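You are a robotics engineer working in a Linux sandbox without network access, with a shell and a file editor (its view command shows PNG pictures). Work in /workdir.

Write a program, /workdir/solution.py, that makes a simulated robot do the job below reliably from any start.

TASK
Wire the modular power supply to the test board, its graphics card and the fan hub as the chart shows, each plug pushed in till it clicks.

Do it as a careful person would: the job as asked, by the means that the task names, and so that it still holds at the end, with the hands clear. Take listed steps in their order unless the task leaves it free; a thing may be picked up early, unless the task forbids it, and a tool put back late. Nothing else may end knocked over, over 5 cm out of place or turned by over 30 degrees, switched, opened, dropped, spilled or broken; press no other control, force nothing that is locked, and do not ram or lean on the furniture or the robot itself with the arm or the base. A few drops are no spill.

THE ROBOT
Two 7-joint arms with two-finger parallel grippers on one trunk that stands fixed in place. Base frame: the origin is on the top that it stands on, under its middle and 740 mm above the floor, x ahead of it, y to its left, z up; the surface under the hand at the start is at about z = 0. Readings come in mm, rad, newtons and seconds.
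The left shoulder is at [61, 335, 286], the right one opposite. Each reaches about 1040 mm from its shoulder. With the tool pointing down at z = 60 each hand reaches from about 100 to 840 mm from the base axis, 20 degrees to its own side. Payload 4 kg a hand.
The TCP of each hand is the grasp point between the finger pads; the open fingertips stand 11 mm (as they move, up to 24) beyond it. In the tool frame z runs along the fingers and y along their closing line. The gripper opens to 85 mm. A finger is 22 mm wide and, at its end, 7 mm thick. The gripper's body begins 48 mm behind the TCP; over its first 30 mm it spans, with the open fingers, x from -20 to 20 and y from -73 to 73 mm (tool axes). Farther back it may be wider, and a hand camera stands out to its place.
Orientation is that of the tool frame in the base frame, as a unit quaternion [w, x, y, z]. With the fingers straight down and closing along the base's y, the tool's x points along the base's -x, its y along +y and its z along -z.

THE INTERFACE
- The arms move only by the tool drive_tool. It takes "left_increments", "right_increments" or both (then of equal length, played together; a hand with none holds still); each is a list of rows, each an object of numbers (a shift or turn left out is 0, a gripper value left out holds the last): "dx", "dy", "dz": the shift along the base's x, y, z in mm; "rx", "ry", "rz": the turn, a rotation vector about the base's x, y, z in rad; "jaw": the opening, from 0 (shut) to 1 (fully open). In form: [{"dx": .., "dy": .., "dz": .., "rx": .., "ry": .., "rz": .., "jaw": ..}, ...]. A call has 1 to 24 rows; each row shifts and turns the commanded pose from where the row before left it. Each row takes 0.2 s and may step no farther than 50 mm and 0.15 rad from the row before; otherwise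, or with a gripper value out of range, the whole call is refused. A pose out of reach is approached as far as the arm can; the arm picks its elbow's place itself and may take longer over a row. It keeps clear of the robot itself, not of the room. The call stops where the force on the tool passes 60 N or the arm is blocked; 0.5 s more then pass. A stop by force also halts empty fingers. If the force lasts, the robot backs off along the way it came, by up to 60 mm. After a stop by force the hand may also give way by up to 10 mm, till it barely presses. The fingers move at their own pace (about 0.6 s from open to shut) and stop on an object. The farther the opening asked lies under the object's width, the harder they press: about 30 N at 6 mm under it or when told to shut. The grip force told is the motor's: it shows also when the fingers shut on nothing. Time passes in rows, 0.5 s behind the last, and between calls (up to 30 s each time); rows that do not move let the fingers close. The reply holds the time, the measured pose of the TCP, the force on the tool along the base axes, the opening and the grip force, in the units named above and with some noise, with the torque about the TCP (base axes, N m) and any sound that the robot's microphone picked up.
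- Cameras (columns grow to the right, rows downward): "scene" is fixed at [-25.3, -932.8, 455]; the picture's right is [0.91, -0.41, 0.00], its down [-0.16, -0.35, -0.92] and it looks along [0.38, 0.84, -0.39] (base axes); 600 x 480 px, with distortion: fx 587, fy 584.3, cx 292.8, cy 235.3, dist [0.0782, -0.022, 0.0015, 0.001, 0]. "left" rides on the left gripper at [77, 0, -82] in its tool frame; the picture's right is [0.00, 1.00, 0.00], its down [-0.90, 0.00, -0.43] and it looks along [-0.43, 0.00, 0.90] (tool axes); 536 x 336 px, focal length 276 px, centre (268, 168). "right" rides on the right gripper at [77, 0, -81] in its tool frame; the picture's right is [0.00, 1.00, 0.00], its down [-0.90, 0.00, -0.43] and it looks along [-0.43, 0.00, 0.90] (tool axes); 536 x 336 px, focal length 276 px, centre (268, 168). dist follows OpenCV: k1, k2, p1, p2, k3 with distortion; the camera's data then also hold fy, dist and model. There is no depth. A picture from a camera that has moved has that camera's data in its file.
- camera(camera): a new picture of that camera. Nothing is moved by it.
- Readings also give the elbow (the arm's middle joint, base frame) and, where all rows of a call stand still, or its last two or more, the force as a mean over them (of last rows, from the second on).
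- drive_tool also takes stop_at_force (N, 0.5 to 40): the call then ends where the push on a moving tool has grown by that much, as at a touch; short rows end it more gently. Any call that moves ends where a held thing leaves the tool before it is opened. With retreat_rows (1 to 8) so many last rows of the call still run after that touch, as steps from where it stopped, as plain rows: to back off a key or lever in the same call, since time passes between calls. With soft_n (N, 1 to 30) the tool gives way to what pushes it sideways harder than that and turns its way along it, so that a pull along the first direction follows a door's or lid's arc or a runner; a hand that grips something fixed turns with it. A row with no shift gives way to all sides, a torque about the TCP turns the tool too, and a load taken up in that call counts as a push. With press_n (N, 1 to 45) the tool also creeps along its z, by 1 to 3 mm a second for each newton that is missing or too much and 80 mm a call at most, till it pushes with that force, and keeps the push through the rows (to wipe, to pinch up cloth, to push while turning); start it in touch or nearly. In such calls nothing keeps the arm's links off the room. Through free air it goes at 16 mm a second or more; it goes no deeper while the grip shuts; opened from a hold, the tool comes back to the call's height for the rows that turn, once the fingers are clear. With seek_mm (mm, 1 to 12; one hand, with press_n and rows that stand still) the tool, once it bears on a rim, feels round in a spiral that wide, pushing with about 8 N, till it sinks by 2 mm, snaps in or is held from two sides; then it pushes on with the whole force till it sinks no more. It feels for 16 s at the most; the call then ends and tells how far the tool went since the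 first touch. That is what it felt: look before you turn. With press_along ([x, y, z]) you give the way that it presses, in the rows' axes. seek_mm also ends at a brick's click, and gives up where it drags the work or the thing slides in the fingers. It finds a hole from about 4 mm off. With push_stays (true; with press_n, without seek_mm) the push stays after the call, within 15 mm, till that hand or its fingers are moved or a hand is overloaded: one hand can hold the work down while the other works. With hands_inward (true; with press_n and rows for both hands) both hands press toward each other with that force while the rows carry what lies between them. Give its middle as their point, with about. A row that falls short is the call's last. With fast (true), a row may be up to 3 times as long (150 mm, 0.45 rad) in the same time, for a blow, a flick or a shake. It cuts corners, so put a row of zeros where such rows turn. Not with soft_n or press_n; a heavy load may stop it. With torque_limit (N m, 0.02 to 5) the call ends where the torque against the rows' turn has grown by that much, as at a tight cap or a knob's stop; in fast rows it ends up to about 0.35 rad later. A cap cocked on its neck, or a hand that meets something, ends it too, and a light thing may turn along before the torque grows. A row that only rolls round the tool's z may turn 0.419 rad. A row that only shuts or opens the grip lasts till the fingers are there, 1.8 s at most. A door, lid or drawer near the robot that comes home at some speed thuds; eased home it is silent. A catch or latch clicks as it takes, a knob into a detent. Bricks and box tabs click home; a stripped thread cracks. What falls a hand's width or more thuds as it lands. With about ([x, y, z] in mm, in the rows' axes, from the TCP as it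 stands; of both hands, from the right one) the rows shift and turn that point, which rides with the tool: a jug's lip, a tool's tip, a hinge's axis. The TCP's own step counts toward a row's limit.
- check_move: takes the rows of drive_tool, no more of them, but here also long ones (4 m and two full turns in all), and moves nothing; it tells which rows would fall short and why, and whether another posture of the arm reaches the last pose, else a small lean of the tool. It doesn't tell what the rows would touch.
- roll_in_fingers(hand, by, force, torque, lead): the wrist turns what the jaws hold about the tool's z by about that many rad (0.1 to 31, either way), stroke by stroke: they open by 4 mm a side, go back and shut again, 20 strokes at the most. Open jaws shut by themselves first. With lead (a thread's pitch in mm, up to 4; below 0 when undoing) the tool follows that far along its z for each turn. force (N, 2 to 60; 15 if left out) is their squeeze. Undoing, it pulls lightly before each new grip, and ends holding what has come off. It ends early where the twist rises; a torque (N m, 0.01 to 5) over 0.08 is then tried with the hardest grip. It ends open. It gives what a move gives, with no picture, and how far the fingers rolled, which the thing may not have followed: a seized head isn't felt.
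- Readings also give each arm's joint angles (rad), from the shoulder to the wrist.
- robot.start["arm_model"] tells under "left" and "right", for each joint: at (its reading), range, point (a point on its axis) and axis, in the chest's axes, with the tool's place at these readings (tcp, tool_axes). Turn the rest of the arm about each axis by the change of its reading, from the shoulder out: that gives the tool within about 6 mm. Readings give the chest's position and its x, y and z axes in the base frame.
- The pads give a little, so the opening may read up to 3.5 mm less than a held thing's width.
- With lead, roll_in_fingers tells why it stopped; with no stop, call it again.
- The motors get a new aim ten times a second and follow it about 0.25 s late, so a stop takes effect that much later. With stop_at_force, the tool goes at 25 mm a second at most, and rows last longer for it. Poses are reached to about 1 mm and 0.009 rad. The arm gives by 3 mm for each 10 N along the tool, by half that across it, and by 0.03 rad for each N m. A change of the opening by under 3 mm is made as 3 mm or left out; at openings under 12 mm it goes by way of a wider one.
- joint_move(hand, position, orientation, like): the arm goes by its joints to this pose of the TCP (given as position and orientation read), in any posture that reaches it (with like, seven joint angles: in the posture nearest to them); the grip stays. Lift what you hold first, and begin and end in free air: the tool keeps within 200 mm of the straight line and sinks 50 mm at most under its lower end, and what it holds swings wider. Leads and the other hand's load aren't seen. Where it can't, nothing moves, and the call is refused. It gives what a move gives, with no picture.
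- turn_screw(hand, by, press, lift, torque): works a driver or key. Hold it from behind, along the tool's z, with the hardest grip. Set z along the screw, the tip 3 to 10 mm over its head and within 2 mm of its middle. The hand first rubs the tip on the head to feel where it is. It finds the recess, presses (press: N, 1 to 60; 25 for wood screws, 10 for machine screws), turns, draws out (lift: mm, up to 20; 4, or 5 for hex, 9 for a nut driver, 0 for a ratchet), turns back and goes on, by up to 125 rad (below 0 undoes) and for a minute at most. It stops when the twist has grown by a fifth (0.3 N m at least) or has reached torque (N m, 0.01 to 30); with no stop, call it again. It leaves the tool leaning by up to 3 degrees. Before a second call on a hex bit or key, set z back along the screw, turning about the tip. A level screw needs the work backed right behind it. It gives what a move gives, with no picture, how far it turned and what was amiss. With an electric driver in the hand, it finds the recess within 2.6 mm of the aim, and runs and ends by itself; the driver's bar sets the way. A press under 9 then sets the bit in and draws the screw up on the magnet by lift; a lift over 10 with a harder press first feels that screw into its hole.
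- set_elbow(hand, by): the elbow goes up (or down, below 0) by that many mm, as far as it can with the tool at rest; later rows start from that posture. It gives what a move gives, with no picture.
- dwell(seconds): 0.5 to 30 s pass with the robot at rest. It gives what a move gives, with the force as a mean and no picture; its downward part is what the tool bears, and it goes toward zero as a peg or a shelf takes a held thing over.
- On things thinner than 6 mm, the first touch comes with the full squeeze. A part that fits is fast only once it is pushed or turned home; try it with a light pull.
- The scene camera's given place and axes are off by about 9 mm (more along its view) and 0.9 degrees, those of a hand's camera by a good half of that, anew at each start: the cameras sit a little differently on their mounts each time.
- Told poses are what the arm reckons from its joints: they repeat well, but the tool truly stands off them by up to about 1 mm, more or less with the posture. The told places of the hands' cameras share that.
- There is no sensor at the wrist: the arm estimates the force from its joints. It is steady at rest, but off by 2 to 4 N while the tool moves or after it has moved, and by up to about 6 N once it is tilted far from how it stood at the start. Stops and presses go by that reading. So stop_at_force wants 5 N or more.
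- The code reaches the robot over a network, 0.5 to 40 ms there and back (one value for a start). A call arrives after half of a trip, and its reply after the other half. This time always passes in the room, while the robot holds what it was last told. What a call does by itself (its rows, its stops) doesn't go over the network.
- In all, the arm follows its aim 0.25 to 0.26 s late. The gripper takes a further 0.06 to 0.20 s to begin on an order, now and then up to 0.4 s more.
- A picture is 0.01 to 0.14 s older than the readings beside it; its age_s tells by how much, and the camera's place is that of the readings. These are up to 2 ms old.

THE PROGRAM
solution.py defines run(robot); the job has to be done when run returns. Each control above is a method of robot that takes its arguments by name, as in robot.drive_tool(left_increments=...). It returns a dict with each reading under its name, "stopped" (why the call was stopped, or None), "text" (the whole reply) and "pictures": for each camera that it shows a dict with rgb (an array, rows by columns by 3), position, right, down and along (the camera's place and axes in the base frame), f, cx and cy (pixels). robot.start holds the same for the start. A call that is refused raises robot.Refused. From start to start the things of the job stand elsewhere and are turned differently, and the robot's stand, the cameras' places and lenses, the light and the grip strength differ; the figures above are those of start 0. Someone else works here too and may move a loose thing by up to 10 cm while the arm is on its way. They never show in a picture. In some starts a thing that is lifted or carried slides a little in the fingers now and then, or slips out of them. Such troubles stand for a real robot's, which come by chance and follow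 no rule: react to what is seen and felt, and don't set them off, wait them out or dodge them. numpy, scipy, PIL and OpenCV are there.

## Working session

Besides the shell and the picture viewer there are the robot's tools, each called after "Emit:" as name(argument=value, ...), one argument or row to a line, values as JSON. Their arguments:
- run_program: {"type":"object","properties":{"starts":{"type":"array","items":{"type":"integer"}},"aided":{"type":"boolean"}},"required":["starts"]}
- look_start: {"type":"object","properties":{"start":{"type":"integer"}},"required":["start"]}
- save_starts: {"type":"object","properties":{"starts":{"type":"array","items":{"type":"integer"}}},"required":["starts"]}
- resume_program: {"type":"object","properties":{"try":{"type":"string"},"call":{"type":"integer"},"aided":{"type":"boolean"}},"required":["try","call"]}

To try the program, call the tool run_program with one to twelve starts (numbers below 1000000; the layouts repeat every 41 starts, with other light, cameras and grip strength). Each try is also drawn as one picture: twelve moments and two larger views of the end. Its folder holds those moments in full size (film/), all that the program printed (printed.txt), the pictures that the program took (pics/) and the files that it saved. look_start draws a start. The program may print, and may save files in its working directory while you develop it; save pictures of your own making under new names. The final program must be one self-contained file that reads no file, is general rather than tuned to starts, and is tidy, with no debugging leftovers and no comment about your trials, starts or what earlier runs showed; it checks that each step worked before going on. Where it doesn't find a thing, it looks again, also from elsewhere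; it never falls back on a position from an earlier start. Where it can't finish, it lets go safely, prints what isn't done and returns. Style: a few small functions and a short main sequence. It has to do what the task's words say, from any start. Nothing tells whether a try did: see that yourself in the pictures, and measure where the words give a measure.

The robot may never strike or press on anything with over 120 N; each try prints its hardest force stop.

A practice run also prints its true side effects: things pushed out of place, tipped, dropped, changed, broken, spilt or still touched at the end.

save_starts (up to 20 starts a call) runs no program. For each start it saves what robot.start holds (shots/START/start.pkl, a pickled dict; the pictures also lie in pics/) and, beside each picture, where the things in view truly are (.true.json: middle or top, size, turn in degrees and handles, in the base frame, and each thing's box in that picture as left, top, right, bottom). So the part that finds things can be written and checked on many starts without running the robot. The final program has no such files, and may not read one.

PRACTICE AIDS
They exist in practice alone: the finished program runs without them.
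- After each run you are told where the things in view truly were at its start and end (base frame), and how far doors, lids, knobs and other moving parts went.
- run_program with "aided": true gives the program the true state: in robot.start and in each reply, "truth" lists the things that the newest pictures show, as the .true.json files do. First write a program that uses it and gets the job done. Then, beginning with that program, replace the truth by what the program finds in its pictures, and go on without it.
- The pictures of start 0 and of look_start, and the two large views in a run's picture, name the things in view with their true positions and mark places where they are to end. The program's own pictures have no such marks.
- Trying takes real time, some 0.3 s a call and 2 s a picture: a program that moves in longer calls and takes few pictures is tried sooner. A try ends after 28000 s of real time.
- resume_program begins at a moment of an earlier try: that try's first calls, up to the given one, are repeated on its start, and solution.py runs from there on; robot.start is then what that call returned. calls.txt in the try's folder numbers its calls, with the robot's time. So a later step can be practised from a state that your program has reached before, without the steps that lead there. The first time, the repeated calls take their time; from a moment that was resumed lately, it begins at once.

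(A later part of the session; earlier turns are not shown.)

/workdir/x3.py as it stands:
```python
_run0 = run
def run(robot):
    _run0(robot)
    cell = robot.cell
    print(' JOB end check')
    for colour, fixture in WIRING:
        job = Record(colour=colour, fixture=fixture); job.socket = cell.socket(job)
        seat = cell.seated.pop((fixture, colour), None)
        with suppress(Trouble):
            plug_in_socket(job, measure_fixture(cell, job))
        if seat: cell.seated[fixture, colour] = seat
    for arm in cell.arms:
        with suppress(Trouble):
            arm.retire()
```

```bash
cd /workdir; wc -l p?_*.py dbg.py x3.py; cat p1_head.py p2_arm.py
```

```text
   82 p1_head.py
  254 p2_arm.py
  188 p3_vision.py
   75 p4_things.py
  118 p5_cell.py
  117 p6_plugs.py
  261 p7_plan.py
  310 p8_act.py
   76 dbg.py
   14 x3.py
 1495 total
"""Wires the modular power supply to the test board, its graphics card and the fan hub.

Lengths are in mm. A plug's frame has x along its nose, z towards its latch and its origin on the front of its body.
A socket's frame is that of the plug seated in it.
"""
import itertools
from contextlib import suppress
from types import SimpleNamespace as Record

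import cv2
import numpy as np
from numpy.linalg import inv, norm
from scipy.optimize import least_squares
from scipy.spatial.transform import Rotation as Rot

random = np.random.default_rng(0)


class Trouble(Exception):
    """A step did not work out."""


# ---------------------------------------------------------------- geometry

def turn(axes, *degrees):
    angles = np.stack(np.broadcast_arrays(*degrees), -1)
    return Rot.from_euler(axes, angles.reshape(-1, len(axes)), degrees=True).as_matrix().reshape(*angles.shape[:-1], 3, 3)


def pose(place=(0, 0, 0), axes=np.eye(3)):
    place, axes = np.asarray(place, float), np.asarray(axes)
    T = np.zeros(np.broadcast_shapes(place.shape[:-1], axes.shape[:-2]) + (4, 4))
    T[..., :3, :3], T[..., :3, 3], T[..., 3, 3] = axes, place, 1
    return T


def apply(T, points):
    """Points (n, 3) carried by one pose or by a stack of poses."""
    points = np.asarray(points, float)
    return points @ np.swapaxes(T[..., :3, :3], -1, -2) + (T[..., :3, 3] if points.ndim == 1 else T[..., None, :3, 3])


def unit(v):
    return v / (norm(v, axis=-1, keepdims=True) + 1e-9)


def raised(T, by):
    return pose([0, 0, by]) @ T


def change(A, B):
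    """Shift and rotation vector from pose A to pose B."""
    return B[:3, 3] - A[:3, 3], Rot.from_matrix(B[:3, :3] @ A[:3, :3].T).as_rotvec()


def between(*poses):
    """Poses in short steps from the first pose (left out) through the others."""
    path = []
    for A, B in zip(poses, poses[1:]):
        move, spin = change(A, B)
        n = int(max(1, np.ceil(norm(move) / 130), np.ceil(norm(spin) / 0.6)))
        path += [pose(A[:3, 3] + move * k / n, Rot.from_rotvec(spin * k / n).as_matrix() @ A[:3, :3]) for k in range(1, n + 1)]
    return path


def box_gap(points, low, high):
    """Signed distance from points to a box."""
    out = np.maximum(low - points, points - high)
    return norm(np.maximum(out, 0), axis=-1) + np.minimum(out.max(-1), 0)


def angle(A, B):
    """The angles between the axes of poses, in rad."""
    return np.arccos(np.clip(((A[..., :3, :3] * B[..., :3, :3]).sum((-1, -2)) - 1) / 2, -1, 1))


def ahead(by):
    return pose([by, 0, 0])


def back(by):
    return pose([0, 0, -by])


# ---------------------------------------------------------------- arms

LIMITS = np.array([[-3.05, 3.05], [-2.19, 2.19], [-3.05, 3.05], [0.04, 2.53], [-3.05, 3.05], [-2.04, 2.04], [-3.05, 3.05]])
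UPPER, FORE, HAND = 421.0, 314.5, 309.5
HAND_BALLS = np.array([[0, 0, -70, 25], [0, 48, -66, 20], [0, -48, -66, 20], [0, 32, -34, 17], [0, -32, -34, 17], [0, 0, -110, 40],
                       [0, 0, -160, 46], [0, 0, -230, 46], [0, 0, -310, 55], [83, 0, -94, 20], [55, 25, -160, 22], [55, -25, -160, 22]], float)
RADII = np.r_[55, 55, 60, 70, 50, 45, HAND_BALLS[:, 3]]
BLOCKED = 100
OVER_LEADS = 190


def tip(width):
    """How far the fingertips stand beyond the TCP at an opening."""
    return 11.1 + 0.93 * (np.sqrt(57.15 ** 2 - (width / 2 - 4.8) ** 2) - 43)


def crowding(gaps, wanted):
    """A cost for gaps that are smaller than wanted, and a far higher one for overlaps."""
    return 6 * np.clip(1 - gaps / wanted, 0, 1) ** 2 + BLOCKED * (gaps < 0) * (1 - gaps / 20)


class Arm:
    def __init__(self, cell, name):
        self.cell, self.name = cell, name
        self.side = 1 if name == 'left' else -1
        self.shoulder = np.array([60., 330 * self.side, 286])
        self.signs = np.array([-self.side, 1, self.side, 1, self.side, 1, self.side])
        self.lens, self.tint, self.rest = inv(self.tool) @ told(cell.last['pictures'][name]), np.zeros(2), self.joints
        self.grip = None

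    def read(self, what):
        return np.array(self.cell.last[f'{self.name}_{what}'], float)

    @property
    def tool(self):
        return pose(self.read('position'), Rot.from_quat(np.roll(self.read('orientation'), -1)).as_matrix())

    @property
    def joints(self):
        return self.read('joint angles')

    @property
    def width(self):
        return float(self.read('width'))

    @property
    def fingers(self):
        return [(0, side * (self.width / 2 + 4), tip(self.width) - z) for side in (-1, 1) for z in (8, 30)]

    @property
    def force(self):
        return self.read('contact_force')

    @property
    def plug(self):
        return self.tool @ inv(self.grip.pose)

    @property
    def other(self):
        return self.cell.right if self.side > 0 else self.cell.left

    def forward(self, q):
        """Tool poses and the middles of the balls that stand for the arm, at joint angles (n, 7)."""
        q = np.atleast_2d(q) * self.signs
        upper = Rot.from_euler('ZYZ', q[:, :3]).as_matrix()
        fore = upper @ Rot.from_euler('Y', q[:, 3:4]).as_matrix()
        hand = fore @ Rot.from_euler('ZYZ', q[:, 4:]).as_matrix() * [-1, -1, 1]
        elbow = self.shoulder + UPPER * upper[:, :, 2]
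        T = pose(elbow + FORE * fore[:, :, 2] + HAND * hand[:, :, 2], hand)
        links = [self.shoulder + k * UPPER * upper[:, :, 2] for k in (0.3, 0.55, 0.8, 1)] + [elbow + k * FORE * fore[:, :, 2] for k in (0.3, 0.65)]
        return T, np.concatenate([np.stack(links, 1), apply(T, HAND_BALLS[:, :3])], 1)

    def postures(self, T):
        """Joint angles that put the tool at T, for many places of the elbow; stretched out where T is too far."""
        wrist = apply(T, [0, 0, -HAND])
        way, reach = unit(wrist - self.shoulder), np.clip(norm(wrist - self.shoulder), 150, UPPER + FORE - 0.01)
        near = (UPPER ** 2 - FORE ** 2 + reach ** 2) / (2 * reach)
        up, swing = unit([0, 0, 1.] - way * way[2]), np.radians(np.arange(-80, 81, 8))[:, None]
        elbow = near * way + np.sqrt(max(UPPER ** 2 - near ** 2, 1)) * (np.cos(swing) * up + np.sin(swing) * np.cross(way, up))
        upper, fore = unit(elbow), unit(reach * way - elbow)
        hinge = unit(np.cross(upper, fore))
        first = Rot.from_matrix(np.stack([np.cross(hinge, upper), hinge, upper], -1)).as_euler('ZYZ')
        last = Rot.from_matrix(np.stack([np.cross(hinge, fore), hinge, fore], 1) @ T[:3, :3] * [-1, -1, 1]).as_euler('ZYZ')
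        bend = np.arccos(np.clip((upper * fore).sum(1), -1, 1))
        both = lambda angles: (angles, angles * [1, -1, 1] + [np.pi, 0, np.pi])
        q = np.vstack([np.c_[a, bend, b] for a in both(first) for b in both(last)]) * self.signs
        return (q + np.pi) % (2 * np.pi) - np.pi

    def from_pedestal(self, points):
        return box_gap(points, self.shoulder - [20, 20, 286], self.shoulder + 20) - 45

    def room(self, points, others=None):
        """The distance from points to the things around and to the other arm (at joint angles `others`)."""
        (tool,), (balls,) = self.other.forward(self.other.joints if others is None else others)
        gaps = norm(points[..., None, :] - np.r_[balls, apply(tool, self.other.fingers)], axis=-1) - np.r_[RADII, [12] * 4]
        return np.min([self.cell.clearance(points), gaps.min(-1), self.other.from_pedestal(points)], 0)

    def cost(self, q, others=None):
        """How badly postures near the joints' limits and whatever the arm could touch."""
        balls = self.forward(q)[1]
        room = np.minimum(q - LIMITS[:, 0], LIMITS[:, 1] - q)
        cost = crowding(room - 0.06, 0.25).sum(1) + BLOCKED * (q[:, 3] < 0.3) + (707 - balls[:, 3, 2]) / 400
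        gaps = self.room(balls, others)
        gaps[:, 5:] = np.minimum(gaps[:, 5:], self.from_pedestal(balls[:, 5:]) - 20)
        return cost + crowding(gaps - RADII, np.where(RADII > 44, 60, 20)).sum(1)

    def stretch(self, wrists):
        """A cost for places of the wrist that are too near the shoulder or too far from it."""
        return crowding(230 - np.abs(norm(wrists - self.shoulder, axis=-1) - 490), 60)

    def roughly(self, poses):
        """A quick stand-in for the cost of many tool poses that leaves the arm's postures out."""
        balls = apply(poses, HAND_BALLS[:, :3])
        way = balls[:, 8] - self.shoulder
        gaps = np.min([self.cell.clearance(balls), self.from_pedestal(balls) - 20, self.other.from_pedestal(balls)], 0)
        return (self.stretch(balls[:, 8]) + crowding(gaps - HAND_BALLS[:, 3], 20).sum(1)
                + 4 * np.clip(-(unit(unit(way) - [0, 0, 1.5]) * poses[:, :3, 2]).sum(1), 0, 1))

    def plan(self, path, start=None, others=(None,)):
        """The cheapest chain of postures along tool poses, running on from the joint angles `start` if given.

        `others` tells where the other arm stands at each pose; its last entry holds for the remaining ones."""
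        last, total, trail = (self.joints if start is None else start)[None], np.zeros(1), []
        for k, T in enumerate(path):
            q = self.postures(T)
            jump = np.abs(q[:, None] - last[None])
            swerve = jump[..., 1] * np.maximum(jump[..., 0], jump[..., 2]) + jump[..., 4] * jump[..., 5]
            rough = 20 * swerve ** 2 + BLOCKED * ((jump.max(2) > 1.3) | (swerve > 0.45))
            through = total + 0.3 * (jump ** 2).sum(2) + rough * (start is not None or k > 0)
            trail.append((q, through.argmin(1)))
            cost = self.cost(q, others[min(k, len(others) - 1)])
            total, last = through.min(1) + np.where(cost < BLOCKED, cost / np.sqrt(len(path)), cost), q
        k, chain = total.argmin(), []
        for q, back in reversed(trail):
            chain.insert(0, q[k])
            k = back[k]
        return total.min(), chain

    def move_joints(self, T, q):
        try:
            reply = self.cell.call('joint_move', hand=self.name, position=T[:3, 3].tolist(), like=q.tolist(),
                                   orientation=np.roll(Rot.from_matrix(T[:3, :3]).as_quat(), 1).tolist())
        except Trouble:
            reply = self.shift(between(self.tool, T)[0], force=18)
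        if reply['stopped'] or norm(change(self.tool, T)[0]) > 20:
            raise Trouble(f'the {self.name} arm did not get there: {reply["stopped"]}')

    def follow(self, *goals, then=()):
        """Moves the tool along straight lines through the goals, in postures from which the poses `then` can follow."""
        path = between(self.tool, *goals)
        for k, T in enumerate(path):
            cost, chain = self.plan(path[k:] + list(then), self.joints)
            if cost >= BLOCKED:
                raise Trouble(f'no free way for the {self.name} arm')
            self.move_joints(T, chain[0])

    def above(self, q):
        """A posture near q with the hand drawn back and its fingers lifted over the leads."""
        (T,), _ = self.forward(q)
        lift = OVER_LEADS - apply(T, [0, 0, 24.])[2]
        near = self.postures(raised(T @ back(lift / 3), 0.75 * lift))
        return q if lift < 30 else near[np.argmin(norm(near - q, axis=1) + self.cost(near) / 20)]

    def way_to(self, q):
        """Postures in short steps along a free way for the empty hand to the posture q."""
        def costs(postures):
            tools = self.forward(postures)[0]
            tips, astray = self.room(apply(tools, self.fingers)).min(1), np.maximum(tools[:, 2, 3] - 600, 0) + np.maximum(50 - tools[:, 0, 3], 0)
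            return self.cost(postures) + 20 * np.clip(1 - tips / 110, 0, 2) ** 2 + BLOCKED * (tips < 16) + astray / 25
        way = np.array([self.joints, *np.linspace(self.above(self.joints), self.above(q), 3), q])
        ends, share = costs(way[[0, -1]]).max(), np.linspace(0, 1, 12)[1:, None, None]
        for tries, doubt in enumerate((0, 0.2, 0.4, 0.3, 0.15, 0.8, 0.5, 0.3, 0.2, 1.2, 0.8, 0.5, 0.3, 0.2, 0.1)):
            n = 50 if doubt else 1
            ways = way + random.normal(size=(n, 5, 7)) * np.linspace(0, doubt, n)[:, None, None] * [[0], [0.6], [1], [0.6], [0]]
            legs = np.diff(ways, axis=1)
            along = costs((ways[:, None, :-1] + legs[:, None] * share).reshape(-1, 7)).reshape(n, -1)
            best = np.argmin(along.mean(1) + along.max(1) / 4 + 2 * norm(legs, axis=2).sum(1))
            way = ways[best]
            if along[best].max() < ends + 3 + 3 * tries:
                return [step for a, b in itertools.pairwise(way) for step in np.linspace(a, b, int(np.abs(b - a).max() / 0.8) + 2)[1:]]
        raise Trouble(f'no free way for the {self.name} arm')

    def reach(self, goal, q):
        """Brings the empty hand to a goal and posture. Where the arm does not go as planned, the way is planned anew."""
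        for _ in range(3):
            for step in self.way_to(q):
                if min(np.abs(step - end).max() for end in (self.joints, q)) > 0.12:
                    self.move_joints(self.forward(step)[0][0], step)
                    if np.abs(step - self.joints).max() > 0.45:
                        break
            else:
                return self.move_joints(goal, q)
        raise Trouble(f'the {self.name} arm did not get there')

    def withdraw(self):
        """Draws the open hand back and up from among the leads, giving way to any that catches on it."""
        self.shift(self.tool @ back(60), force=12)
        for _ in range(6):
            lift = OVER_LEADS - apply(self.tool, [0, 0, 24.])[2]
            if lift < 30 or not self.shift(raised(self.tool @ back(lift / 3), 0.75 * lift), force=12)['stopped']:
                break
            self.shift(pose(30 * unit(self.force * [1, 1, 0.3] + random.normal(size=3))) @ self.tool, force=12)

    def retire(self):
        if np.abs(self.joints - self.rest).max() > 0.25:
            self.reach(self.forward(self.rest)[0][0], self.rest)

    def drive(self, rows, **options):
        return self.cell.call('drive_tool', **{self.name + '_increments': rows}, **options)

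    def shift(self, goal, step=25., force=20):
        """A short straight move that ends early if it meets that force."""
        move, spin = change(self.tool, goal)
        n = int(np.clip(np.ceil(max(norm(move) / step, norm(spin) / 0.1)), 1, 24))
        return self.drive([dict(zip(('dx', 'dy', 'dz', 'rx', 'ry', 'rz'), (np.r_[move, spin] / n).tolist()))] * n, stop_at_force=force)

    def ease(self, goal):
        """Moves gently to a goal close by."""
        for force in (8, 14):
            if not self.shift(goal, 3, force)['stopped']:
                break
        if norm(change(self.tool, goal)[0]) > 3:
            raise Trouble(f'something is in the way of the {self.name} hand')

    def jaws(self, width):
        self.drive([{'jaw': float(np.clip(width / 85, 0, 1))}])
        return self.width

    def see(self):
        picture = self.cell.robot.camera(camera=self.name)['pictures'][self.name]
        return View(picture, self.tool @ self.lens, self.tint, self.cell.known())

    def look(self, points, distance, way, unlike=()):
        """Takes a picture of one or more points from about that distance and direction, and from elsewhere than the views `unlike`."""
        n, way, points = 1500, unit(np.array(way, float)), np.atleast_2d(points)
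        target = points.mean(0)
        ways = unit(way + random.normal(size=(n, 3)) * np.linspace(0, 0.7, n)[:, None])
        eyes = target + ways * distance * random.uniform(1, 1.4, (n, 1))
        right = unit(np.cross(random.normal(size=(n, 3)), ways))
        poses = pose(eyes, np.stack([right, np.cross(right, ways), -ways], -1) @ turn('x', -6)) @ inv(self.lens)
        costs = 10 * norm(ways - way, axis=1) + 10 * norm(eyes - target, axis=1) / distance + norm(poses - self.tool, axis=1)[:, :2].sum(1)
        costs += BLOCKED * (self.room(apply(poses, self.fingers)).min(1) < 45)
        costs += 30 * np.mean([self.cell.hidden(point, eyes, self.other) for point in points], 0)
        for view in unlike:
            costs += 20 * np.clip(1 - norm(ways - unit(view.camera[:3, 3] - target), axis=1) / 0.7, 0, 1)
        options = [(costs[k], poses[k], *self.plan([poses[k]])) for k in np.argsort(costs + self.roughly(poses))[:50]]
        for cost, T, effort, (q,) in sorted(options, key=lambda option: option[0] + option[2])[:4]:
            if cost + effort < BLOCKED:
                with suppress(Trouble):
                    self.reach(T, q)
                    return self.see()
        raise Trouble(f'the {self.name} hand cannot look there')
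```

```bash
cd /workdir; cat p3_vision.py p4_things.py
```

```text
# ---------------------------------------------------------------- seeing

# Log ratios red/green and blue/green and log brightness, each against the mat: means, then spreads.
COLOURS = {'black': ([0.3, -0.1, -1.1], [0.13, 0.08, 0.35]), 'blue': ([-0.08, 0.43, -0.8], [0.16, 0.12, 0.4]),
           'white': ([0.3, -0.16, 0.0], [0.09, 0.06, 0.33]), 'red': ([1.35, -0.1, -1.1], [0.3, 0.13, 0.45]),
           'yellow': ([0.55, -0.8, -0.2], [0.15, 0.25, 0.45]), 'green': ([-0.05, -0.5, -0.4], [0.15, 0.13, 0.35]),
           'mat': ([0, 0, -0.2], [0.05, 0.04, 0.4]), 'wire': None, 'any': ([0, 0, 0], [9, 9, 9])}


def box(colour, x, y, z):
    return Record(colour=colour, low=np.array([min(x), min(y), min(z)], float), high=np.array([max(x), max(y), max(z)], float))


def ray_hits(origin, ways, part):
    """How many times its own length each ray goes till it enters a box; infinite where it misses."""
    ways = 1 / (ways + np.float32(1e-9))
    a, b = (part.low - origin).astype('f') * ways, (part.high - origin).astype('f') * ways
    near, far = np.minimum(a, b), np.maximum(a, b)
    near, far = np.maximum(np.maximum(near[..., 0], near[..., 1]), near[..., 2]), np.minimum(np.minimum(far[..., 0], far[..., 1]), far[..., 2])
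    return np.where((near < far) & (near > 0), near, np.inf)


class Shape:
    """A thing made of boxes, sampled along the rims of its faces and all over them, as far as `reach` from its origin."""

    def __init__(self, parts, step, reach=np.inf):
        self.parts, self.colours = parts, sorted({part.colour for part in parts})
        rows = []
        for part, (k, i, j), side in itertools.product(parts, ((0, 1, 2), (1, 2, 0), (2, 0, 1)), (0, 1)):
            size, e = part.high - part.low, np.eye(3)
            corner, normal = part.low + side * size * e[k], (2 * side - 1) * e[k]
            spread = lambda axis, gap: (np.arange(n := int(np.ceil(size[axis] / gap))) + 0.5)[:, None] / n * size * e[axis]
            tail = lambda along, area: [*along, *normal, area, self.colours.index(part.colour)]
            for a, b in ((i, j), (j, i)):
                line = spread(a, step)
                rows += [[*(corner + p + end * size * e[b]), *tail(size * e[a] / len(line), 0)] for p in line for end in (0, 1)]
            if part.colour != 'any':
                grid = (spread(i, 1.3 * step)[:, None] + spread(j, 1.3 * step)).reshape(-1, 3)
                rows += [[*(corner + p), *tail([0, 0, 0], size[i] * size[j] / len(grid))] for p in grid]
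        rows = np.array(rows, 'f')
        rows = rows[norm(rows[:, :3], axis=1) < reach]
        rows = rows[np.all([box_gap(rows[:, :3] + 0.1 * rows[:, 6:9], part.low, part.high) > -0.01 for part in parts], 0)]
        self.points, self.along, self.normals, self.areas, self.layers = rows[:, :3], rows[:, 3:6], rows[:, 6:9], rows[:, 9], rows[:, 10]
        self.middle = self.points.mean(0)

    def facing(self, eyes):
        """How squarely each sample is seen from each eye; zero where it is turned away or hidden."""
        ways = (self.points - eyes[:, None]).astype('f')
        clear = np.all([ray_hits(eyes[:, None], ways, part) > 0.999 for part in self.parts], 0)
        return np.maximum(-(unit(ways) * self.normals).sum(-1), 0) * clear


class View:
    """A picture, ready for shapes to be held against it. `known` lists the poses and boxes of what else is in it."""

    def __init__(self, picture, camera, tint, known=()):
        self.picture, self.camera, self.tint, self.maps = picture, camera, tint, (None,)
        self.focus, self.centre = picture['f'], (picture['cx'], picture['cy'])
        image = cv2.GaussianBlur(picture['rgb'].astype('f'), (0, 0), 0.7)
        self.tones = tones(image) - np.r_[tint, 0].astype('f')
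        mat = norm(self.tones[..., :2], axis=-1) < 0.1
        self.tones[..., 2] -= np.median(self.tones[..., 2][mat]) if mat.mean() > 0.04 else np.percentile(self.tones[..., 2], 75)
        dx, dy = cv2.Scharr(image, -1, 1, 0) / 32, cv2.Scharr(image, -1, 0, 1) / 32
        edges = np.dstack([(dy * dy - dx * dx).mean(2), -2 * (dx * dy).mean(2)])
        self.edges = edges / (cv2.dilate(norm(edges, axis=2), np.ones((5, 5))) + (1 + 0.015 * image.mean(2)) ** 2)[..., None]
        v, u = np.mgrid[0.5:mat.shape[0]:2, 0.5:mat.shape[1]:2]
        rays = np.dstack([(u - self.centre[0]) / self.focus, (v - self.centre[1]) / self.focus, np.ones_like(u)]) @ camera[:3, :3].T
        depth, behind = np.full(u.shape, 1e4, 'f'), np.full(u.shape, -1, np.int8)
        for T, parts in known:
            eye, ways = apply(inv(T), camera[:3, 3]), (rays @ T[:3, :3]).astype('f')
            for part in parts:
                hits = ray_hits(eye, ways, part)
                behind[hits < depth] = list(COLOURS).index(part.colour)
                depth = np.minimum(depth, hits)
        self.depth, self.behind = (grid.repeat(2, 0).repeat(2, 1) for grid in (depth, behind))

    def among(self, known, correction=pose()):
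        return View(self.picture, correction @ self.camera, self.tint, known)

    def likeness(self, colour):
        mean, spread = np.array(COLOURS[colour], 'f')
        return np.tanh(2 - (self.tones - mean) ** 2 @ spread ** -2 / 3)

    def evidence(self, colour):
        """From -1 to 1, how much each pixel speaks for a new thing of that colour. A known thing that may look so explains it away."""
        if colour == 'wire':
            return -self.likeness('mat') * (self.behind < 0)
        if isinstance(colour, tuple):
            return np.max([self.likeness(strand) for strand in colour], 0)
        explained = np.isin(self.behind, [list(COLOURS).index(name) for name in (colour, 'any')])
        return np.minimum(self.likeness(colour), 1 - explained).astype('f')

    def glance(self, colour, points, blur):
        """The evidence for a colour around points, and which of them are in sight."""
        x, y, z = apply(inv(self.camera), points).T
        u, v = (np.round(k / np.maximum(z, 1) * self.focus + centre).astype(int) for k, centre in zip((x, y), self.centre))
        inside = (u >= 0) & (u < self.depth.shape[1]) & (v >= 0) & (v < self.depth.shape[0]) & (z > 1)
        seen = self.layers([colour], round(blur * self.focus / np.median(z[inside]) if inside.any() else 0, 1))[v * inside, u * inside]
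        return seen[:, 2], inside & (z < seen[:, 3] + 3)

    def layers(self, colours, blur):
        """Blurred maps of edges, colour and depth, one under the other for the colours."""
        if self.maps[0] != (colours, blur):
            soft = lambda image: cv2.GaussianBlur(image, (0, 0), blur) if blur else image
            edges = soft(self.edges) * np.float32(np.hypot(1, blur))
            self.maps = (colours, blur), np.vstack([np.dstack([edges, soft(self.evidence(colour)), self.depth]) for colour in colours])
        return self.maps[1]

    def score(self, shape, poses, blur):
        """How well the shape matches at groups of near poses (groups, n, 4, 4): by edges, by colour, and the most these could be."""
        local = (inv(self.camera) @ poses).astype('f')
        facing = shape.facing(inv(local[:, 0])[:, :3, 3])
        used = facing.any(0) | (np.arange(len(shape.areas)) == 0)
        facing, areas, layers = facing[:, None, used], shape.areas[used], shape.layers[used]
        x, y, z = np.moveaxis(local[..., :3, :3] @ shape.points[used].T + local[..., :3, 3:], 2, 0)
        tx, ty, tz = np.moveaxis(local[..., :3, :3] @ shape.along[used].T, 2, 0)
        far = np.median(z)
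        z = np.maximum(z, 1)
        x, y = x / z, y / z
        tx, ty = tx - x * tz, ty - y * tz
        u, v = x * self.focus + self.centre[0], y * self.focus + self.centre[1]
        height, width = self.depth.shape
        pixels = round(2 * blur * self.focus / max(far, 60)) / 2
        maps = self.layers(shape.colours, pixels)
        seen = cv2.remap(maps, u.reshape(-1, len(areas)), (v + layers * height).reshape(-1, len(areas)), cv2.INTER_LINEAR).reshape(*u.shape, 4)
        shown = (u > 0) & (u < width - 1) & (v > 0) & (v < height - 1) & (z < seen[..., 3] + 3)
        length = np.sqrt(tx * tx + ty * ty) + np.float32(1e-6)
        rims, faces = shown * np.minimum(5 * facing, 1), shown * facing * areas
        return np.stack([(rims * (seen[..., 0] * (tx * tx - ty * ty) + seen[..., 1] * 2 * tx * ty) / length).sum(-1), (faces * seen[..., 2]).sum(-1),
                         (rims * length).sum(-1), faces.sum(-1)])


def told(picture):
    return pose(picture['position'], np.stack([picture[k] for k in ('right', 'down', 'along')], 1))


def tones(image):
    red, green, blue = np.moveaxis(np.log(image + np.float32(6)), -1, 0)
    return np.dstack([red - green, blue - green, green])


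def mat_tint(rgb):
    """The commonest colour in a picture of the mat."""
    ratios = tones(cv2.blur(rgb.astype('f'), (5, 5)))[..., :2].reshape(-1, 2)[::7]
    ratios = ratios[ratios[:, 1] - ratios[:, 0] > np.median(ratios[:, 1] - ratios[:, 0])]
    return np.median(ratios, 0)


def nudge(steps, pivot):
    """Poses that shift by steps[..., :3] and turn by steps[..., 3:] degrees about a pivot."""
    axes = Rot.from_rotvec(steps[..., 3:].reshape(-1, 3), degrees=True).as_matrix().reshape(*steps.shape[:-1], 3, 3)
    return pose(steps[..., :3] + pivot - axes @ pivot, axes)


def fit(shape, views, seeds, spread, blurs, penalty=lambda poses: 0, most=16, keep=1):
    """Climbs from seed poses to those where the shape matches best, by ever smaller random steps, one round for each blur."""
    seeds, spread = np.reshape(seeds, (-1, 4, 4)), np.array(spread, float)
    worth = lambda poses, blur: np.tensordot([1, 0.15, 0, 0], sum(view.score(shape, poses, blur) for view in views), 1) - penalty(poses)
    counts = np.geomspace(min(len(seeds), most), min(keep, len(seeds)), len(blurs)).round().astype(int)
    for blur, count in zip(blurs, counts):
        if count < len(seeds):
            seeds = seeds[np.argsort(-worth(seeds[:, None], blur)[:, 0])[:count]]
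        steps = random.normal(size=(count, int(np.clip(400 / count, 12, 60)), 6)) * spread * (blur + 0.15)
        steps = np.concatenate([0 * steps[:, :1], steps, -steps], 1)
        ranks = np.argsort(np.argsort(-worth(seeds[:, None] @ nudge(steps, shape.middle), blur)))
        weights = 0.6 ** (ranks * 25 / steps.shape[1])
        seeds = seeds @ nudge((weights[..., None] * steps).sum(1) / weights.sum(1)[:, None], shape.middle)
    worths = worth(seeds[:, None], 0)[:, 0]
    return seeds[np.argsort(-worths)], np.sort(worths)[::-1]


def fading(first, rounds):
    return np.geomspace(first + 0.1, 0.1, rounds) - 0.1


def straying(expected, spread, views=()):
    """A penalty on poses for lying off an expected one, whose doubt is `spread` (mm and degrees along its axes).

    A single view tells little of distance, so a shift along its line of sight counts much more."""
    sight = 5 / max(spread[:3]) * unit(apply(inv(expected), views[0].camera[:3, 3])) if len(views) == 1 else np.zeros(3)

    def penalty(poses):
        off = inv(expected) @ poses
        spin = Rot.from_matrix(off[..., :3, :3].reshape(-1, 3, 3)).as_rotvec(degrees=True).reshape(*off.shape[:-2], 3)
        return ((np.concatenate([off[..., :3, 3], spin], -1) / spread) ** 2).sum(-1) + (off[..., :3, 3] @ sight) ** 2
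    return penalty


# ---------------------------------------------------------------- the things of the job

WIDTH = {'black': 52.4, 'blue': 22.6, 'white': 18.8, 'red': 14.6}
LEAD = {'black': 335, 'blue': 335, 'white': 430, 'red': 430}
WIRE = {'black': 12, 'blue': 6, 'white': 8, 'red': 7}
STRANDS = {'black': ('red', 'yellow'), 'blue': ('blue',), 'white': ('yellow',), 'red': ('red',)}
NOSE = {'black': 3.9, 'blue': 2.2, 'white': 3.9, 'red': 3.9}


def span(half):
    return -half, half


def pads(width):
    return [box('any', span(11), side * (width / 2 + np.array(layer)), (tip(width) - 37.2, tip(width)))
            for side in (-1, 1) for layer in ((0.15, 1.6), (1.6, 6.75))]


def hand_parts(width):
    links = [box('any', span(x), (side * width / 2, side * (width / 2 + y)), (-60, tip(width) - z))
             for side in (-1, 1) for x, y, z in ((8, 15, 8), (14, 24, 37))]
    return pads(width) + links + [box('any', span(14), span(73), (-80, -32)), box('any', span(40), span(45), (-300, -75))]


def plug_parts(colour):
    half = WIDTH[colour] / 2
    pins = [y + np.array(span(1.7)) for y in (-7.7, -2.6, 2.6, 7.7)] if colour == 'blue' else [span(half - 1.35)]
    return [box(colour, (-13.2, 0), span(half), span(5)), box(colour, (-13.6, 7), span(2.9), (7.4, 8.6)), box('wire', (-34, -13.2), span(2), span(2)),
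            *[box(colour, (0, 9.8), y, span(NOSE[colour] - 0.15)) for y in pins]]


def socket_parts(colour):
    half, high = WIDTH[colour] / 2 + 0.5, NOSE[colour] + 1.8
    return [box(colour, (0, 13), span(half), span(high)), box('any', (-0.05, 0), span(half - 1.5), span(high - 1.5)),
            box('yellow', (1.5, 4.1), span(3.1), (high, high + 1.4))]


def carried(T, parts):
    """Boxes moved by a pose that turns by right angles only."""
    return [box(part.colour, *apply(T, [part.low, part.high]).T) for part in parts]


def upright(x, y, z, lug):
    return pose([x, y, z], turn('ZY', lug, 90))


# Each fixture with its place on the bench, as seen from the power supply; its largest parts come first.
FIXTURES = {
    'power supply': Record(
        place=pose([0, 0, 0]),
        sockets={'black': pose([-83.3, 35.3, 30]), 'blue': pose([-83.3, -40.8, 30]), 'white': pose([-83.3, 35.3, 63.8]), 'red': pose([-83.3, -40.8, 63.8])},
        parts=[box('black', span(70), span(74.5), (0, 85))]),
    'test board': Record(
        place=pose([-151, 215.5, 0]),
        sockets={'black': upright(36, -76.3, 32.5, -90), 'white': upright(101, 44.5, 32.5, 0), 'red': upright(-59.5, -60.6, 116.5, 180)},
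        parts=[box('white', span(127.5), span(101.6), (0, 8)), box('black', span(114), span(88), (8, 19.5)), box('black', (-70, -53), (-80.5, 60), (26, 103.4)),
               box('any', (-34, 98), (-45.4, -41.6), (19.5, 51.5)), box('black', (-5, 65), (-28, 42), (19.5, 58.6)), box('any', (-53, -51), (-80.5, 95), (19.5, 104.6)),
               box('any', (-72, -52), (95, 96.5), (19.5, 105)), box('any', (-20, 60), (68, 96), (19.5, 50)), box('white', (85, 100), (72, 92), (19.5, 46))]),
    'fan hub': Record(
        place=pose([-241, 0, 0]),
        sockets={'blue': upright(6, 0, 26, 0)},
        parts=[box('black', span(21.2), span(35.2), (0, 12)), box('green', span(19), span(33), (12, 13)), box('white', span(11.5), span(57.5), (0, 2))]
        + [box('white', (-15.3, -10.9), (y - 5, y + 5), (13, 18.6)) for y in (-24, -8, 8, 24)]),
}
BENCH = [part for fixture in FIXTURES.values() for part in carried(fixture.place, fixture.parts[:3])]
for fixture in FIXTURES.values():
    fixture.parts += [part for colour, T in fixture.sockets.items() for part in carried(T, socket_parts(colour))]
BLACK_LOOP = [box('any', (-172, -142), (35, 70), (30, 60)), box('any', (-170, -138), (70, 180), (42, 90)), box('any', (-156, -108), (130, 180), (60, 124))]
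WALLS = [box('any', (230, 400), span(2000), (0, 2000)), box('any', span(2000), (730, 900), (0, 2000))]
CHART, CHART_LEAN = [box('any', (0, 100), span(235), (0, 305))], pose(axes=turn('y', 29))
CHART_FOOT = [box('white', (0, 14), span(210), (0, 0.5)), box('mat', (-14, 0), span(210), (0, 0.4))]
UNSEEN = [box('any', (120, 800), span(800), (0, 125)), box('any', (400, 800), (-150, 800), (0, 270)), box('any', (590, 800), span(800), (0, 2000)),
          box('any', span(800), (480, 800), (0, 2000))]
```

```bash
cd /workdir; cat p5_cell.py p6_plugs.py
```

```text
# ---------------------------------------------------------------- the work cell

UP = (0, 0, 1)
SURROUNDINGS = {(name, colour): Shape(carried(inv(T), fixture.parts), 2, 35 if name == 'test board' else 45)
                for name, fixture in FIXTURES.items() for colour, T in fixture.sockets.items()}


class Cell:
    """The robot and what it knows of the things around it."""

    def __init__(self, robot):
        self.robot, self.last, self.sounds = robot, robot.start, []
        self.things, self.seated, self.keep_out = {}, {}, [(pose(), UNSEEN)]
        self.left, self.right = self.arms = Arm(self, 'left'), Arm(self, 'right')

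    def call(self, what, **arguments):
        try:
            self.last = getattr(self.robot, what)(**arguments)
        except self.robot.Refused as reason:
            raise Trouble(f'a move was refused: {reason}')
        self.sounds.append(str(self.last.get('heard', '')))
        return self.last

    def heard(self, sound, since):
        return sum(sounds.count(sound) for sounds in self.sounds[since:])

    def known(self, arms=None, fixtures=True):
        """The poses and boxes of what the cameras are expected to show."""
        hands = [(arm.tool, hand_parts(arm.width)) for arm in arms or self.arms]
        return hands + [*self.seated.values()] + [*self.things.values()] * fixtures

    def clearance(self, points, table=True):
        """The distance from points to the table, the things on it and the robot's mast."""
        x, y, z = np.moveaxis(points, -1, 0)
        mast = np.stack([40 - 0.35 * (np.clip(z, 100, 700) - 100), 0 * y, np.minimum(z, 700)], -1)
        gaps = np.minimum(z if table else np.inf, norm(points - mast, axis=-1) - 45)
        for T, parts in [*self.things.values(), *self.seated.values(), *self.keep_out]:
            gaps = np.minimum(gaps, parts_gap(points @ inv(T)[:3, :3].T + inv(T)[:3, 3], parts))
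        return gaps

    def hidden(self, point, eyes, arm):
        """From which eyes a known thing or the arm's hand covers the point."""
        ways = (eyes - point).astype('f')
        return np.any([ray_hits(apply(inv(T), point), ways @ T[:3, :3], part) < 1 for T, parts in self.known([arm]) for part in parts], 0)

    def take_turn(self, point):
        """The arm on the side of a point, with the other one out of its way."""
        arm = self.left if point[1] > 0 else self.right
        arm.other.retire()
        return arm

    def socket(self, job):
        return self.things[job.fixture][0] @ FIXTURES[job.fixture].sockets[job.colour]


def parts_gap(points, parts):
    low, high = np.array([(part.low, part.high) for part in parts], 'f').transpose(1, 2, 0)
    out = [np.maximum(low[k] - points[..., k, None].astype('f'), points[..., k, None].astype('f') - high[k]) for k in range(3)]
    return (np.sqrt(sum(np.maximum(k, 0) ** 2 for k in out)) + np.minimum(np.maximum(np.maximum(out[0], out[1]), out[2]), 0)).min(-1)


def quality(shape, views, T):
    """The shares of a shape's edges and colours that the views bear out."""
    edges, colours, rims, faces = sum(view.score(shape, T[None, None], 0) for view in views).ravel()
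    return edges / (rims + 20), colours / (faces + 20)


def calibrate(arm, targets):
    """Takes pictures from above, and finds from them the colour of the mat and, by the fingers, how the camera truly sits."""
    shots = [(arm.look(np.array(target), 400, UP), arm.tool) for target in targets]
    arm.tint = np.median([mat_tint(view.picture['rgb']) for view, _ in shots], 0)
    seeds = nudge(random.normal(size=(400, 6)) * [4, 4, 6, 0, 0, 0], np.zeros(3))
    fingers, _ = fit(Shape(pads(arm.width), 2), [View(view.picture, arm.lens, arm.tint) for view, _ in shots], seeds,
                     [1, 1, 1, 0.2, 0.2, 0.2], fading(1.5, 24), straying(pose(), [6, 6, 6, 0.4, 0.4, 0.4]))
    arm.lens = inv(fingers[0]) @ arm.lens
    return [View(view.picture, tool @ arm.lens, arm.tint, [(tool, hand_parts(85))]) for view, tool in shots]


def survey(cell):
    """Finds the fixtures and the chart from above, and gives each arm a place to wait at."""
    views = [view for arm in cell.arms for view in calibrate(arm, [(300, 130 * arm.side, 0), (380, 220 * arm.side, 0), (300, 330 * arm.side, 0)])]
    shape, grid = Shape(BENCH, 20), np.mgrid[280:700:25, -400:150:25, 0:1].reshape(3, -1).T
    bench = fit(shape, views, pose(grid), [1, 1, 0, 0, 0, 0.3], fading(12, 12), most=4)[0][0]
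    print('bench', six(bench), np.round(quality(shape, views, bench), 2))  # dbg
    if quality(shape, views, bench)[1] < 0.2:
        raise Trouble('the power supply and the test board were not found')
    seeds = bench @ nudge(random.uniform(-1, 1, (1500, 6)) * [60, 70, 0, 0, 0, 12] + [0, 305, 0, 0, 0, 0], np.zeros(3))
    chart = fit(Shape(CHART_FOOT, 8), views, seeds, [1, 3, 0, 0, 0, 0.4], fading(6, 12), most=6)[0][0]
    cell.things = {name: (bench @ fixture.place, fixture.parts) for name, fixture in FIXTURES.items()}
    cell.things['chart'], cell.keep_out = (chart @ CHART_LEAN, CHART), [(bench, WALLS)]
    for arm in cell.arms:
        waits = [arm.plan([pose([250, y * arm.side, 400], turn('ZY', 0, 180))]) for y in ((430, 400) if arm.side > 0 else (580, 550))]
        arm.rest = min(waits, key=lambda wait: wait[0])[1][0]
        arm.retire()


def measure_fixture(cell, job):
    """Looks at the job's socket from close by and corrects the pose of its fixture. Returns the views."""
    socket, (T, parts) = cell.socket(job), cell.things[job.fixture]
    arm, shape = cell.take_turn(socket[:3, 3]), Shape(parts, 2 if job.fixture == 'fan hub' else 5)
    ways = unit(UP - 1.3 * socket[:3, 0]) + [(0, -0.35, 0), (0, 0.35, 0)] - 0.5 * socket[2, 0] * socket[:3, 2]
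    shots = [(arm.look(socket[:3, 3], 170, way), cell.known(fixtures=False)) for way in ways]
    views = [view.among(rest) for view, rest in shots]
    seeds = T @ nudge(random.normal(size=(100, 6)) * [4, 4, 0, 0, 0, 0.5], np.zeros(3))
    found = fit(shape, views, seeds, [1, 1, 0, 0, 0, 0.3], fading(2, 14), straying(T, [4, 4, 1, 1, 1, 0.4]), most=4)[0][0]
    print(' fixture', job.fixture, six(found), six(inv(T) @ found), np.round(quality(shape, views, found), 2))  # dbg
    cell.things[job.fixture] = found, parts
    return [view.among(rest + [*cell.things.values()]) for view, rest in shots]


def locate_socket(job, arm, view):
    """Where the job's socket appears to be in a view, in which the arm holds a plug before it."""
    socket = arm.cell.socket(job)
    view = view.among(arm.cell.known(fixtures=False) + [(arm.plug, plug_parts(job.colour))])
    seeds = socket @ pose(random.normal(size=(150, 3)) * 2)
    return fit(SURROUNDINGS[job.fixture, job.colour], [view], seeds, [1, 1, 1, 0, 0, 0], fading(1, 10), straying(socket, [1.5] * 6, [view]), most=3)[0][0]


# ---------------------------------------------------------------- finding plugs

PLUGS = {colour: Shape(plug_parts(colour), 2 if colour != 'black' else 2.5) for colour in WIDTH}
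CORNERS = {colour: [p for part in plug_parts(colour) for p in itertools.product(*zip(part.low, part.high))] for colour in WIDTH}
HEART = np.array([-3., 0, 1])


def spots(cell, colour, views, low, high, step):
    """The points between two corners at which the views agree best on a lump of a plug's colour."""
    def votes(what, blur):
        evidence, seen = np.array([view.glance(what, points, blur) for view in views]).transpose(1, 0, 2)
        return ((evidence + 1) * seen).sum(0) / np.maximum(seen.sum(0), 2)
    points = np.mgrid[tuple(slice(a, b, step) for a, b in zip(low, high))].reshape(3, -1).T.astype(float)
    points = points[votes(colour, 4.5) > 0.65 + 0.003 * points[:, 2]]
    points, found = points[cell.clearance(points) > 1], []
    worth = votes(colour, 4.5) - 0.3 * votes(colour, 10 + WIDTH[colour] / 2) - 0.004 * points[:, 2]
    if colour == 'white':  # So much else is white that its yellow lead must show beside it.
        worth += 2 * np.minimum(votes(STRANDS[colour], 14), 0.5)
    while len(points) and len(found) < 8:
        near = norm(points - points[worth.argmax()], axis=1) < 14 + WIDTH[colour] / 2
        found.append(points[near & (worth > worth.max() - 0.2)].mean(0))
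        points, worth = points[~near], worth[~near]
    return found


def fit_plug(colour, views, spot):
    """The pose of the plug at a spot, however it lies. One that seems to hover just over the table is set down on it."""
    shape, n = PLUGS[colour], 1500
    axes = np.concatenate([Rot.random(n // 2, random).as_matrix(), turn('ZYX', *(random.normal(size=(3, n // 2)) * [[500], [10], [20]]))])
    seeds = pose(spot + random.normal(size=(n, 3)) * 2, axes) @ pose(-HEART)
    height = lambda poses: apply(poses, CORNERS[colour])[..., 2].min(-1)
    sunk = lambda poses: 4 * np.minimum(height(poses) + 0.5, 0) ** 2
    spread = [1, 1, 1, 4, 4, 2 + 30 / WIDTH[colour]]
    best = fit(shape, views, seeds, spread, fading(2.2, 10), sunk, most=40, keep=4)[0][0]
    flips = [nudge(np.array([0, 0, 0, roll, 0, 0.]), np.zeros(3)) @ pose([-3.5 * (end > 0), 0, 0], turn('z', end)) for roll in (0, 90, 180, 270) for end in (0, 180)]
    P = fit(shape, views, best @ flips, spread, fading(1.2, 14), sunk, keep=8)[0][0]
    sight = np.mean([view.camera[:3, 3] for view in views], 0) - P[:3, 3]
    return P, pose(-sight / sight[2] * height(P) * (height(P) < 3)) @ P


def plugs_near(arm, colour, spot, most, strict):
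    """Looks closely at a spot and at the plugs around it. Returns their poses and the views."""
    views, aims, found = [], [], []
    for _ in range(3):
        aims.append(spot)
        views.append(arm.look(spot, 165, (-0.3, 0.3 * arm.side, 1)))
        views.append(arm.look(spot, 165, UP, views[-1:]))
        points = spots(arm.cell, colour, views, np.maximum(aims[0] - [90, 90, 40], [70, -1e3, 4]), aims[0] + [90, 90, 30], 3)[:most + 1]
        spot = next((point for point in points[:most] if norm(aims - point, axis=1).min() > 35), None)
        if spot is None:
            break
    for point in points:
        seen, P = fit_plug(colour, views, point)
        edges, colours = quality(PLUGS[colour], views, seen)
        note('plug', colour, P, round(seen[2, 3] - P[2, 3], 1), round(edges, 2), round(colours, 2))  # dbg
        if edges > 0.15 and colours > strict and all(norm(change(P, other)[0]) > 12 for other in found):
            found.append(P)
            if len(found) == most:
                break
    return found, views


def find_plugs(cell, job):
    """Searches for the lead's loose plugs, where it is expected first and then over the whole table."""
    job.views, visited = [], [(0, 0, 0)]
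    for middle in (job.near, job.near + random.normal(size=3) * [60, 60, 0], (300, -330, 0), (300, 330, 0), (330, 0, 0)):
        arm = cell.take_turn(middle)
        with suppress(Trouble):
            job.views = job.views[-4:] + [arm.look(np.array(middle), 370, (0, 0.3 * side, 1)) for side in (arm.side, -arm.side)]
            fresh = [spot for spot in spots(cell, job.colour, job.views, (90, -650, 6), (640, 650, 130), 5) if norm(visited - spot, axis=1).min() > 50
                     and (job.anchor is None or norm(spot - job.anchor[:3, 3]) < LEAD[job.colour])]
            for spot in fresh[:2]:
                note('spot', job.colour, pose(spot))  # dbg
                visited.append(spot)
                found, views = plugs_near(cell.take_turn(spot), job.colour, spot, 2 if job.anchor is None else 1, 0.6 * 0.6 ** job.vain_searches)
                if found:
                    return found, views
    job.vain_searches += 1
    raise Trouble(f'no loose {job.colour} plug was found')


def refit(colour, views, P, doubt):
    """The pose of a plug that is expected at P, give or take `doubt`. A single view must make a strong case for a large change."""
    def search(doubt):
        seeds = P @ nudge(random.normal(size=(800, 6)) * doubt * np.linspace(0, 2, 800)[:, None], HEART)
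        poses, worths = fit(PLUGS[colour], views, seeds, np.minimum(doubt, [1, 1, 1, 4, 4, 3]), fading(max(1, doubt[2] / 3), 14), straying(P, doubt, views), most=10)
        return poses[0], worths[0]
    (close, worth), (far, more) = search(np.minimum(doubt, [0.6, 0.6, 0.6, 1.5, 1.5, 1.5])), search(np.array(doubt))
    found = far if more > worth + 18 * (len(views) == 1) else close
    note('refit', colour, found, six(inv(P) @ found), round(worth), round(more), np.round(quality(PLUGS[colour], views, found), 2))  # dbg
    return found


def trace(cell, colour, views, P):
    """Points 10 mm apart along a lead, from the back of its plug on."""
    bends, n = np.zeros((9, 3)), 800
    for spread in (0.15, 0.12, 0.08, 0.06, 0.04, 0.03):
        tried = bends + random.normal(size=(n, 9, 3)) * spread * random.random((n, 1, 1))
        points = apply(P, [-13., 0, 0]) + 10 * np.cumsum(unit(np.cumsum(tried, 1) - P[:3, 0]), 1)
        evidence, seen = np.array([view.glance(STRANDS[colour], points.reshape(-1, 3), 15 * spread + 1) for view in views]).transpose(1, 0, 2)
        worth = ((evidence + 0.6) * seen).sum(0).reshape(n, 9) - 10 * (tried ** 2).sum(2) + 0.3 * np.minimum(cell.clearance(points) - 2, 0)
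        bends = tried[(best := np.argsort(-worth.sum(1)))[:15]].mean(0)
    borne_out = (evidence * seen).sum(0).reshape(n, 9)[best[0]] > -1.1
    return points[best[0]][:np.argmin([*(borne_out[1:] | borne_out[:-1]), False]) + 1]


def plug_in_socket(job, views):
    """The pose of a plug that is seen in the job's socket, by the lead that comes out of it; else None."""
    near = straying(job.socket @ ahead(-4), [2.5, 0.7, 0.7, 1.5, 3, 1.5])
    penalty = lambda poses: near(poses) + 10 * np.maximum((inv(job.socket) @ poses)[..., 0, 3], 0) ** 2
    P = fit(PLUGS[job.colour], views, [job.socket @ ahead(x) for x in np.arange(-8, 0, 0.5)], [1, 0.7, 0.7, 1, 2, 1], fading(0.6, 8), penalty, most=4)[0][0]
    evidence, seen = np.array([view.glance(STRANDS[job.colour], apply(P, np.mgrid[-44:-28:2, -2:3:2, 0:1].reshape(3, -1).T), 1.5) for view in views]).transpose(1, 0, 2)
    sign = np.where(seen, evidence, -0.7).mean() + 2 * quality(PLUGS[job.colour], views, P)[0]
    print('  in socket?', round(float(sign), 2), six(inv(job.socket) @ P))  # dbg
    return P if sign > -0.2 else None
```

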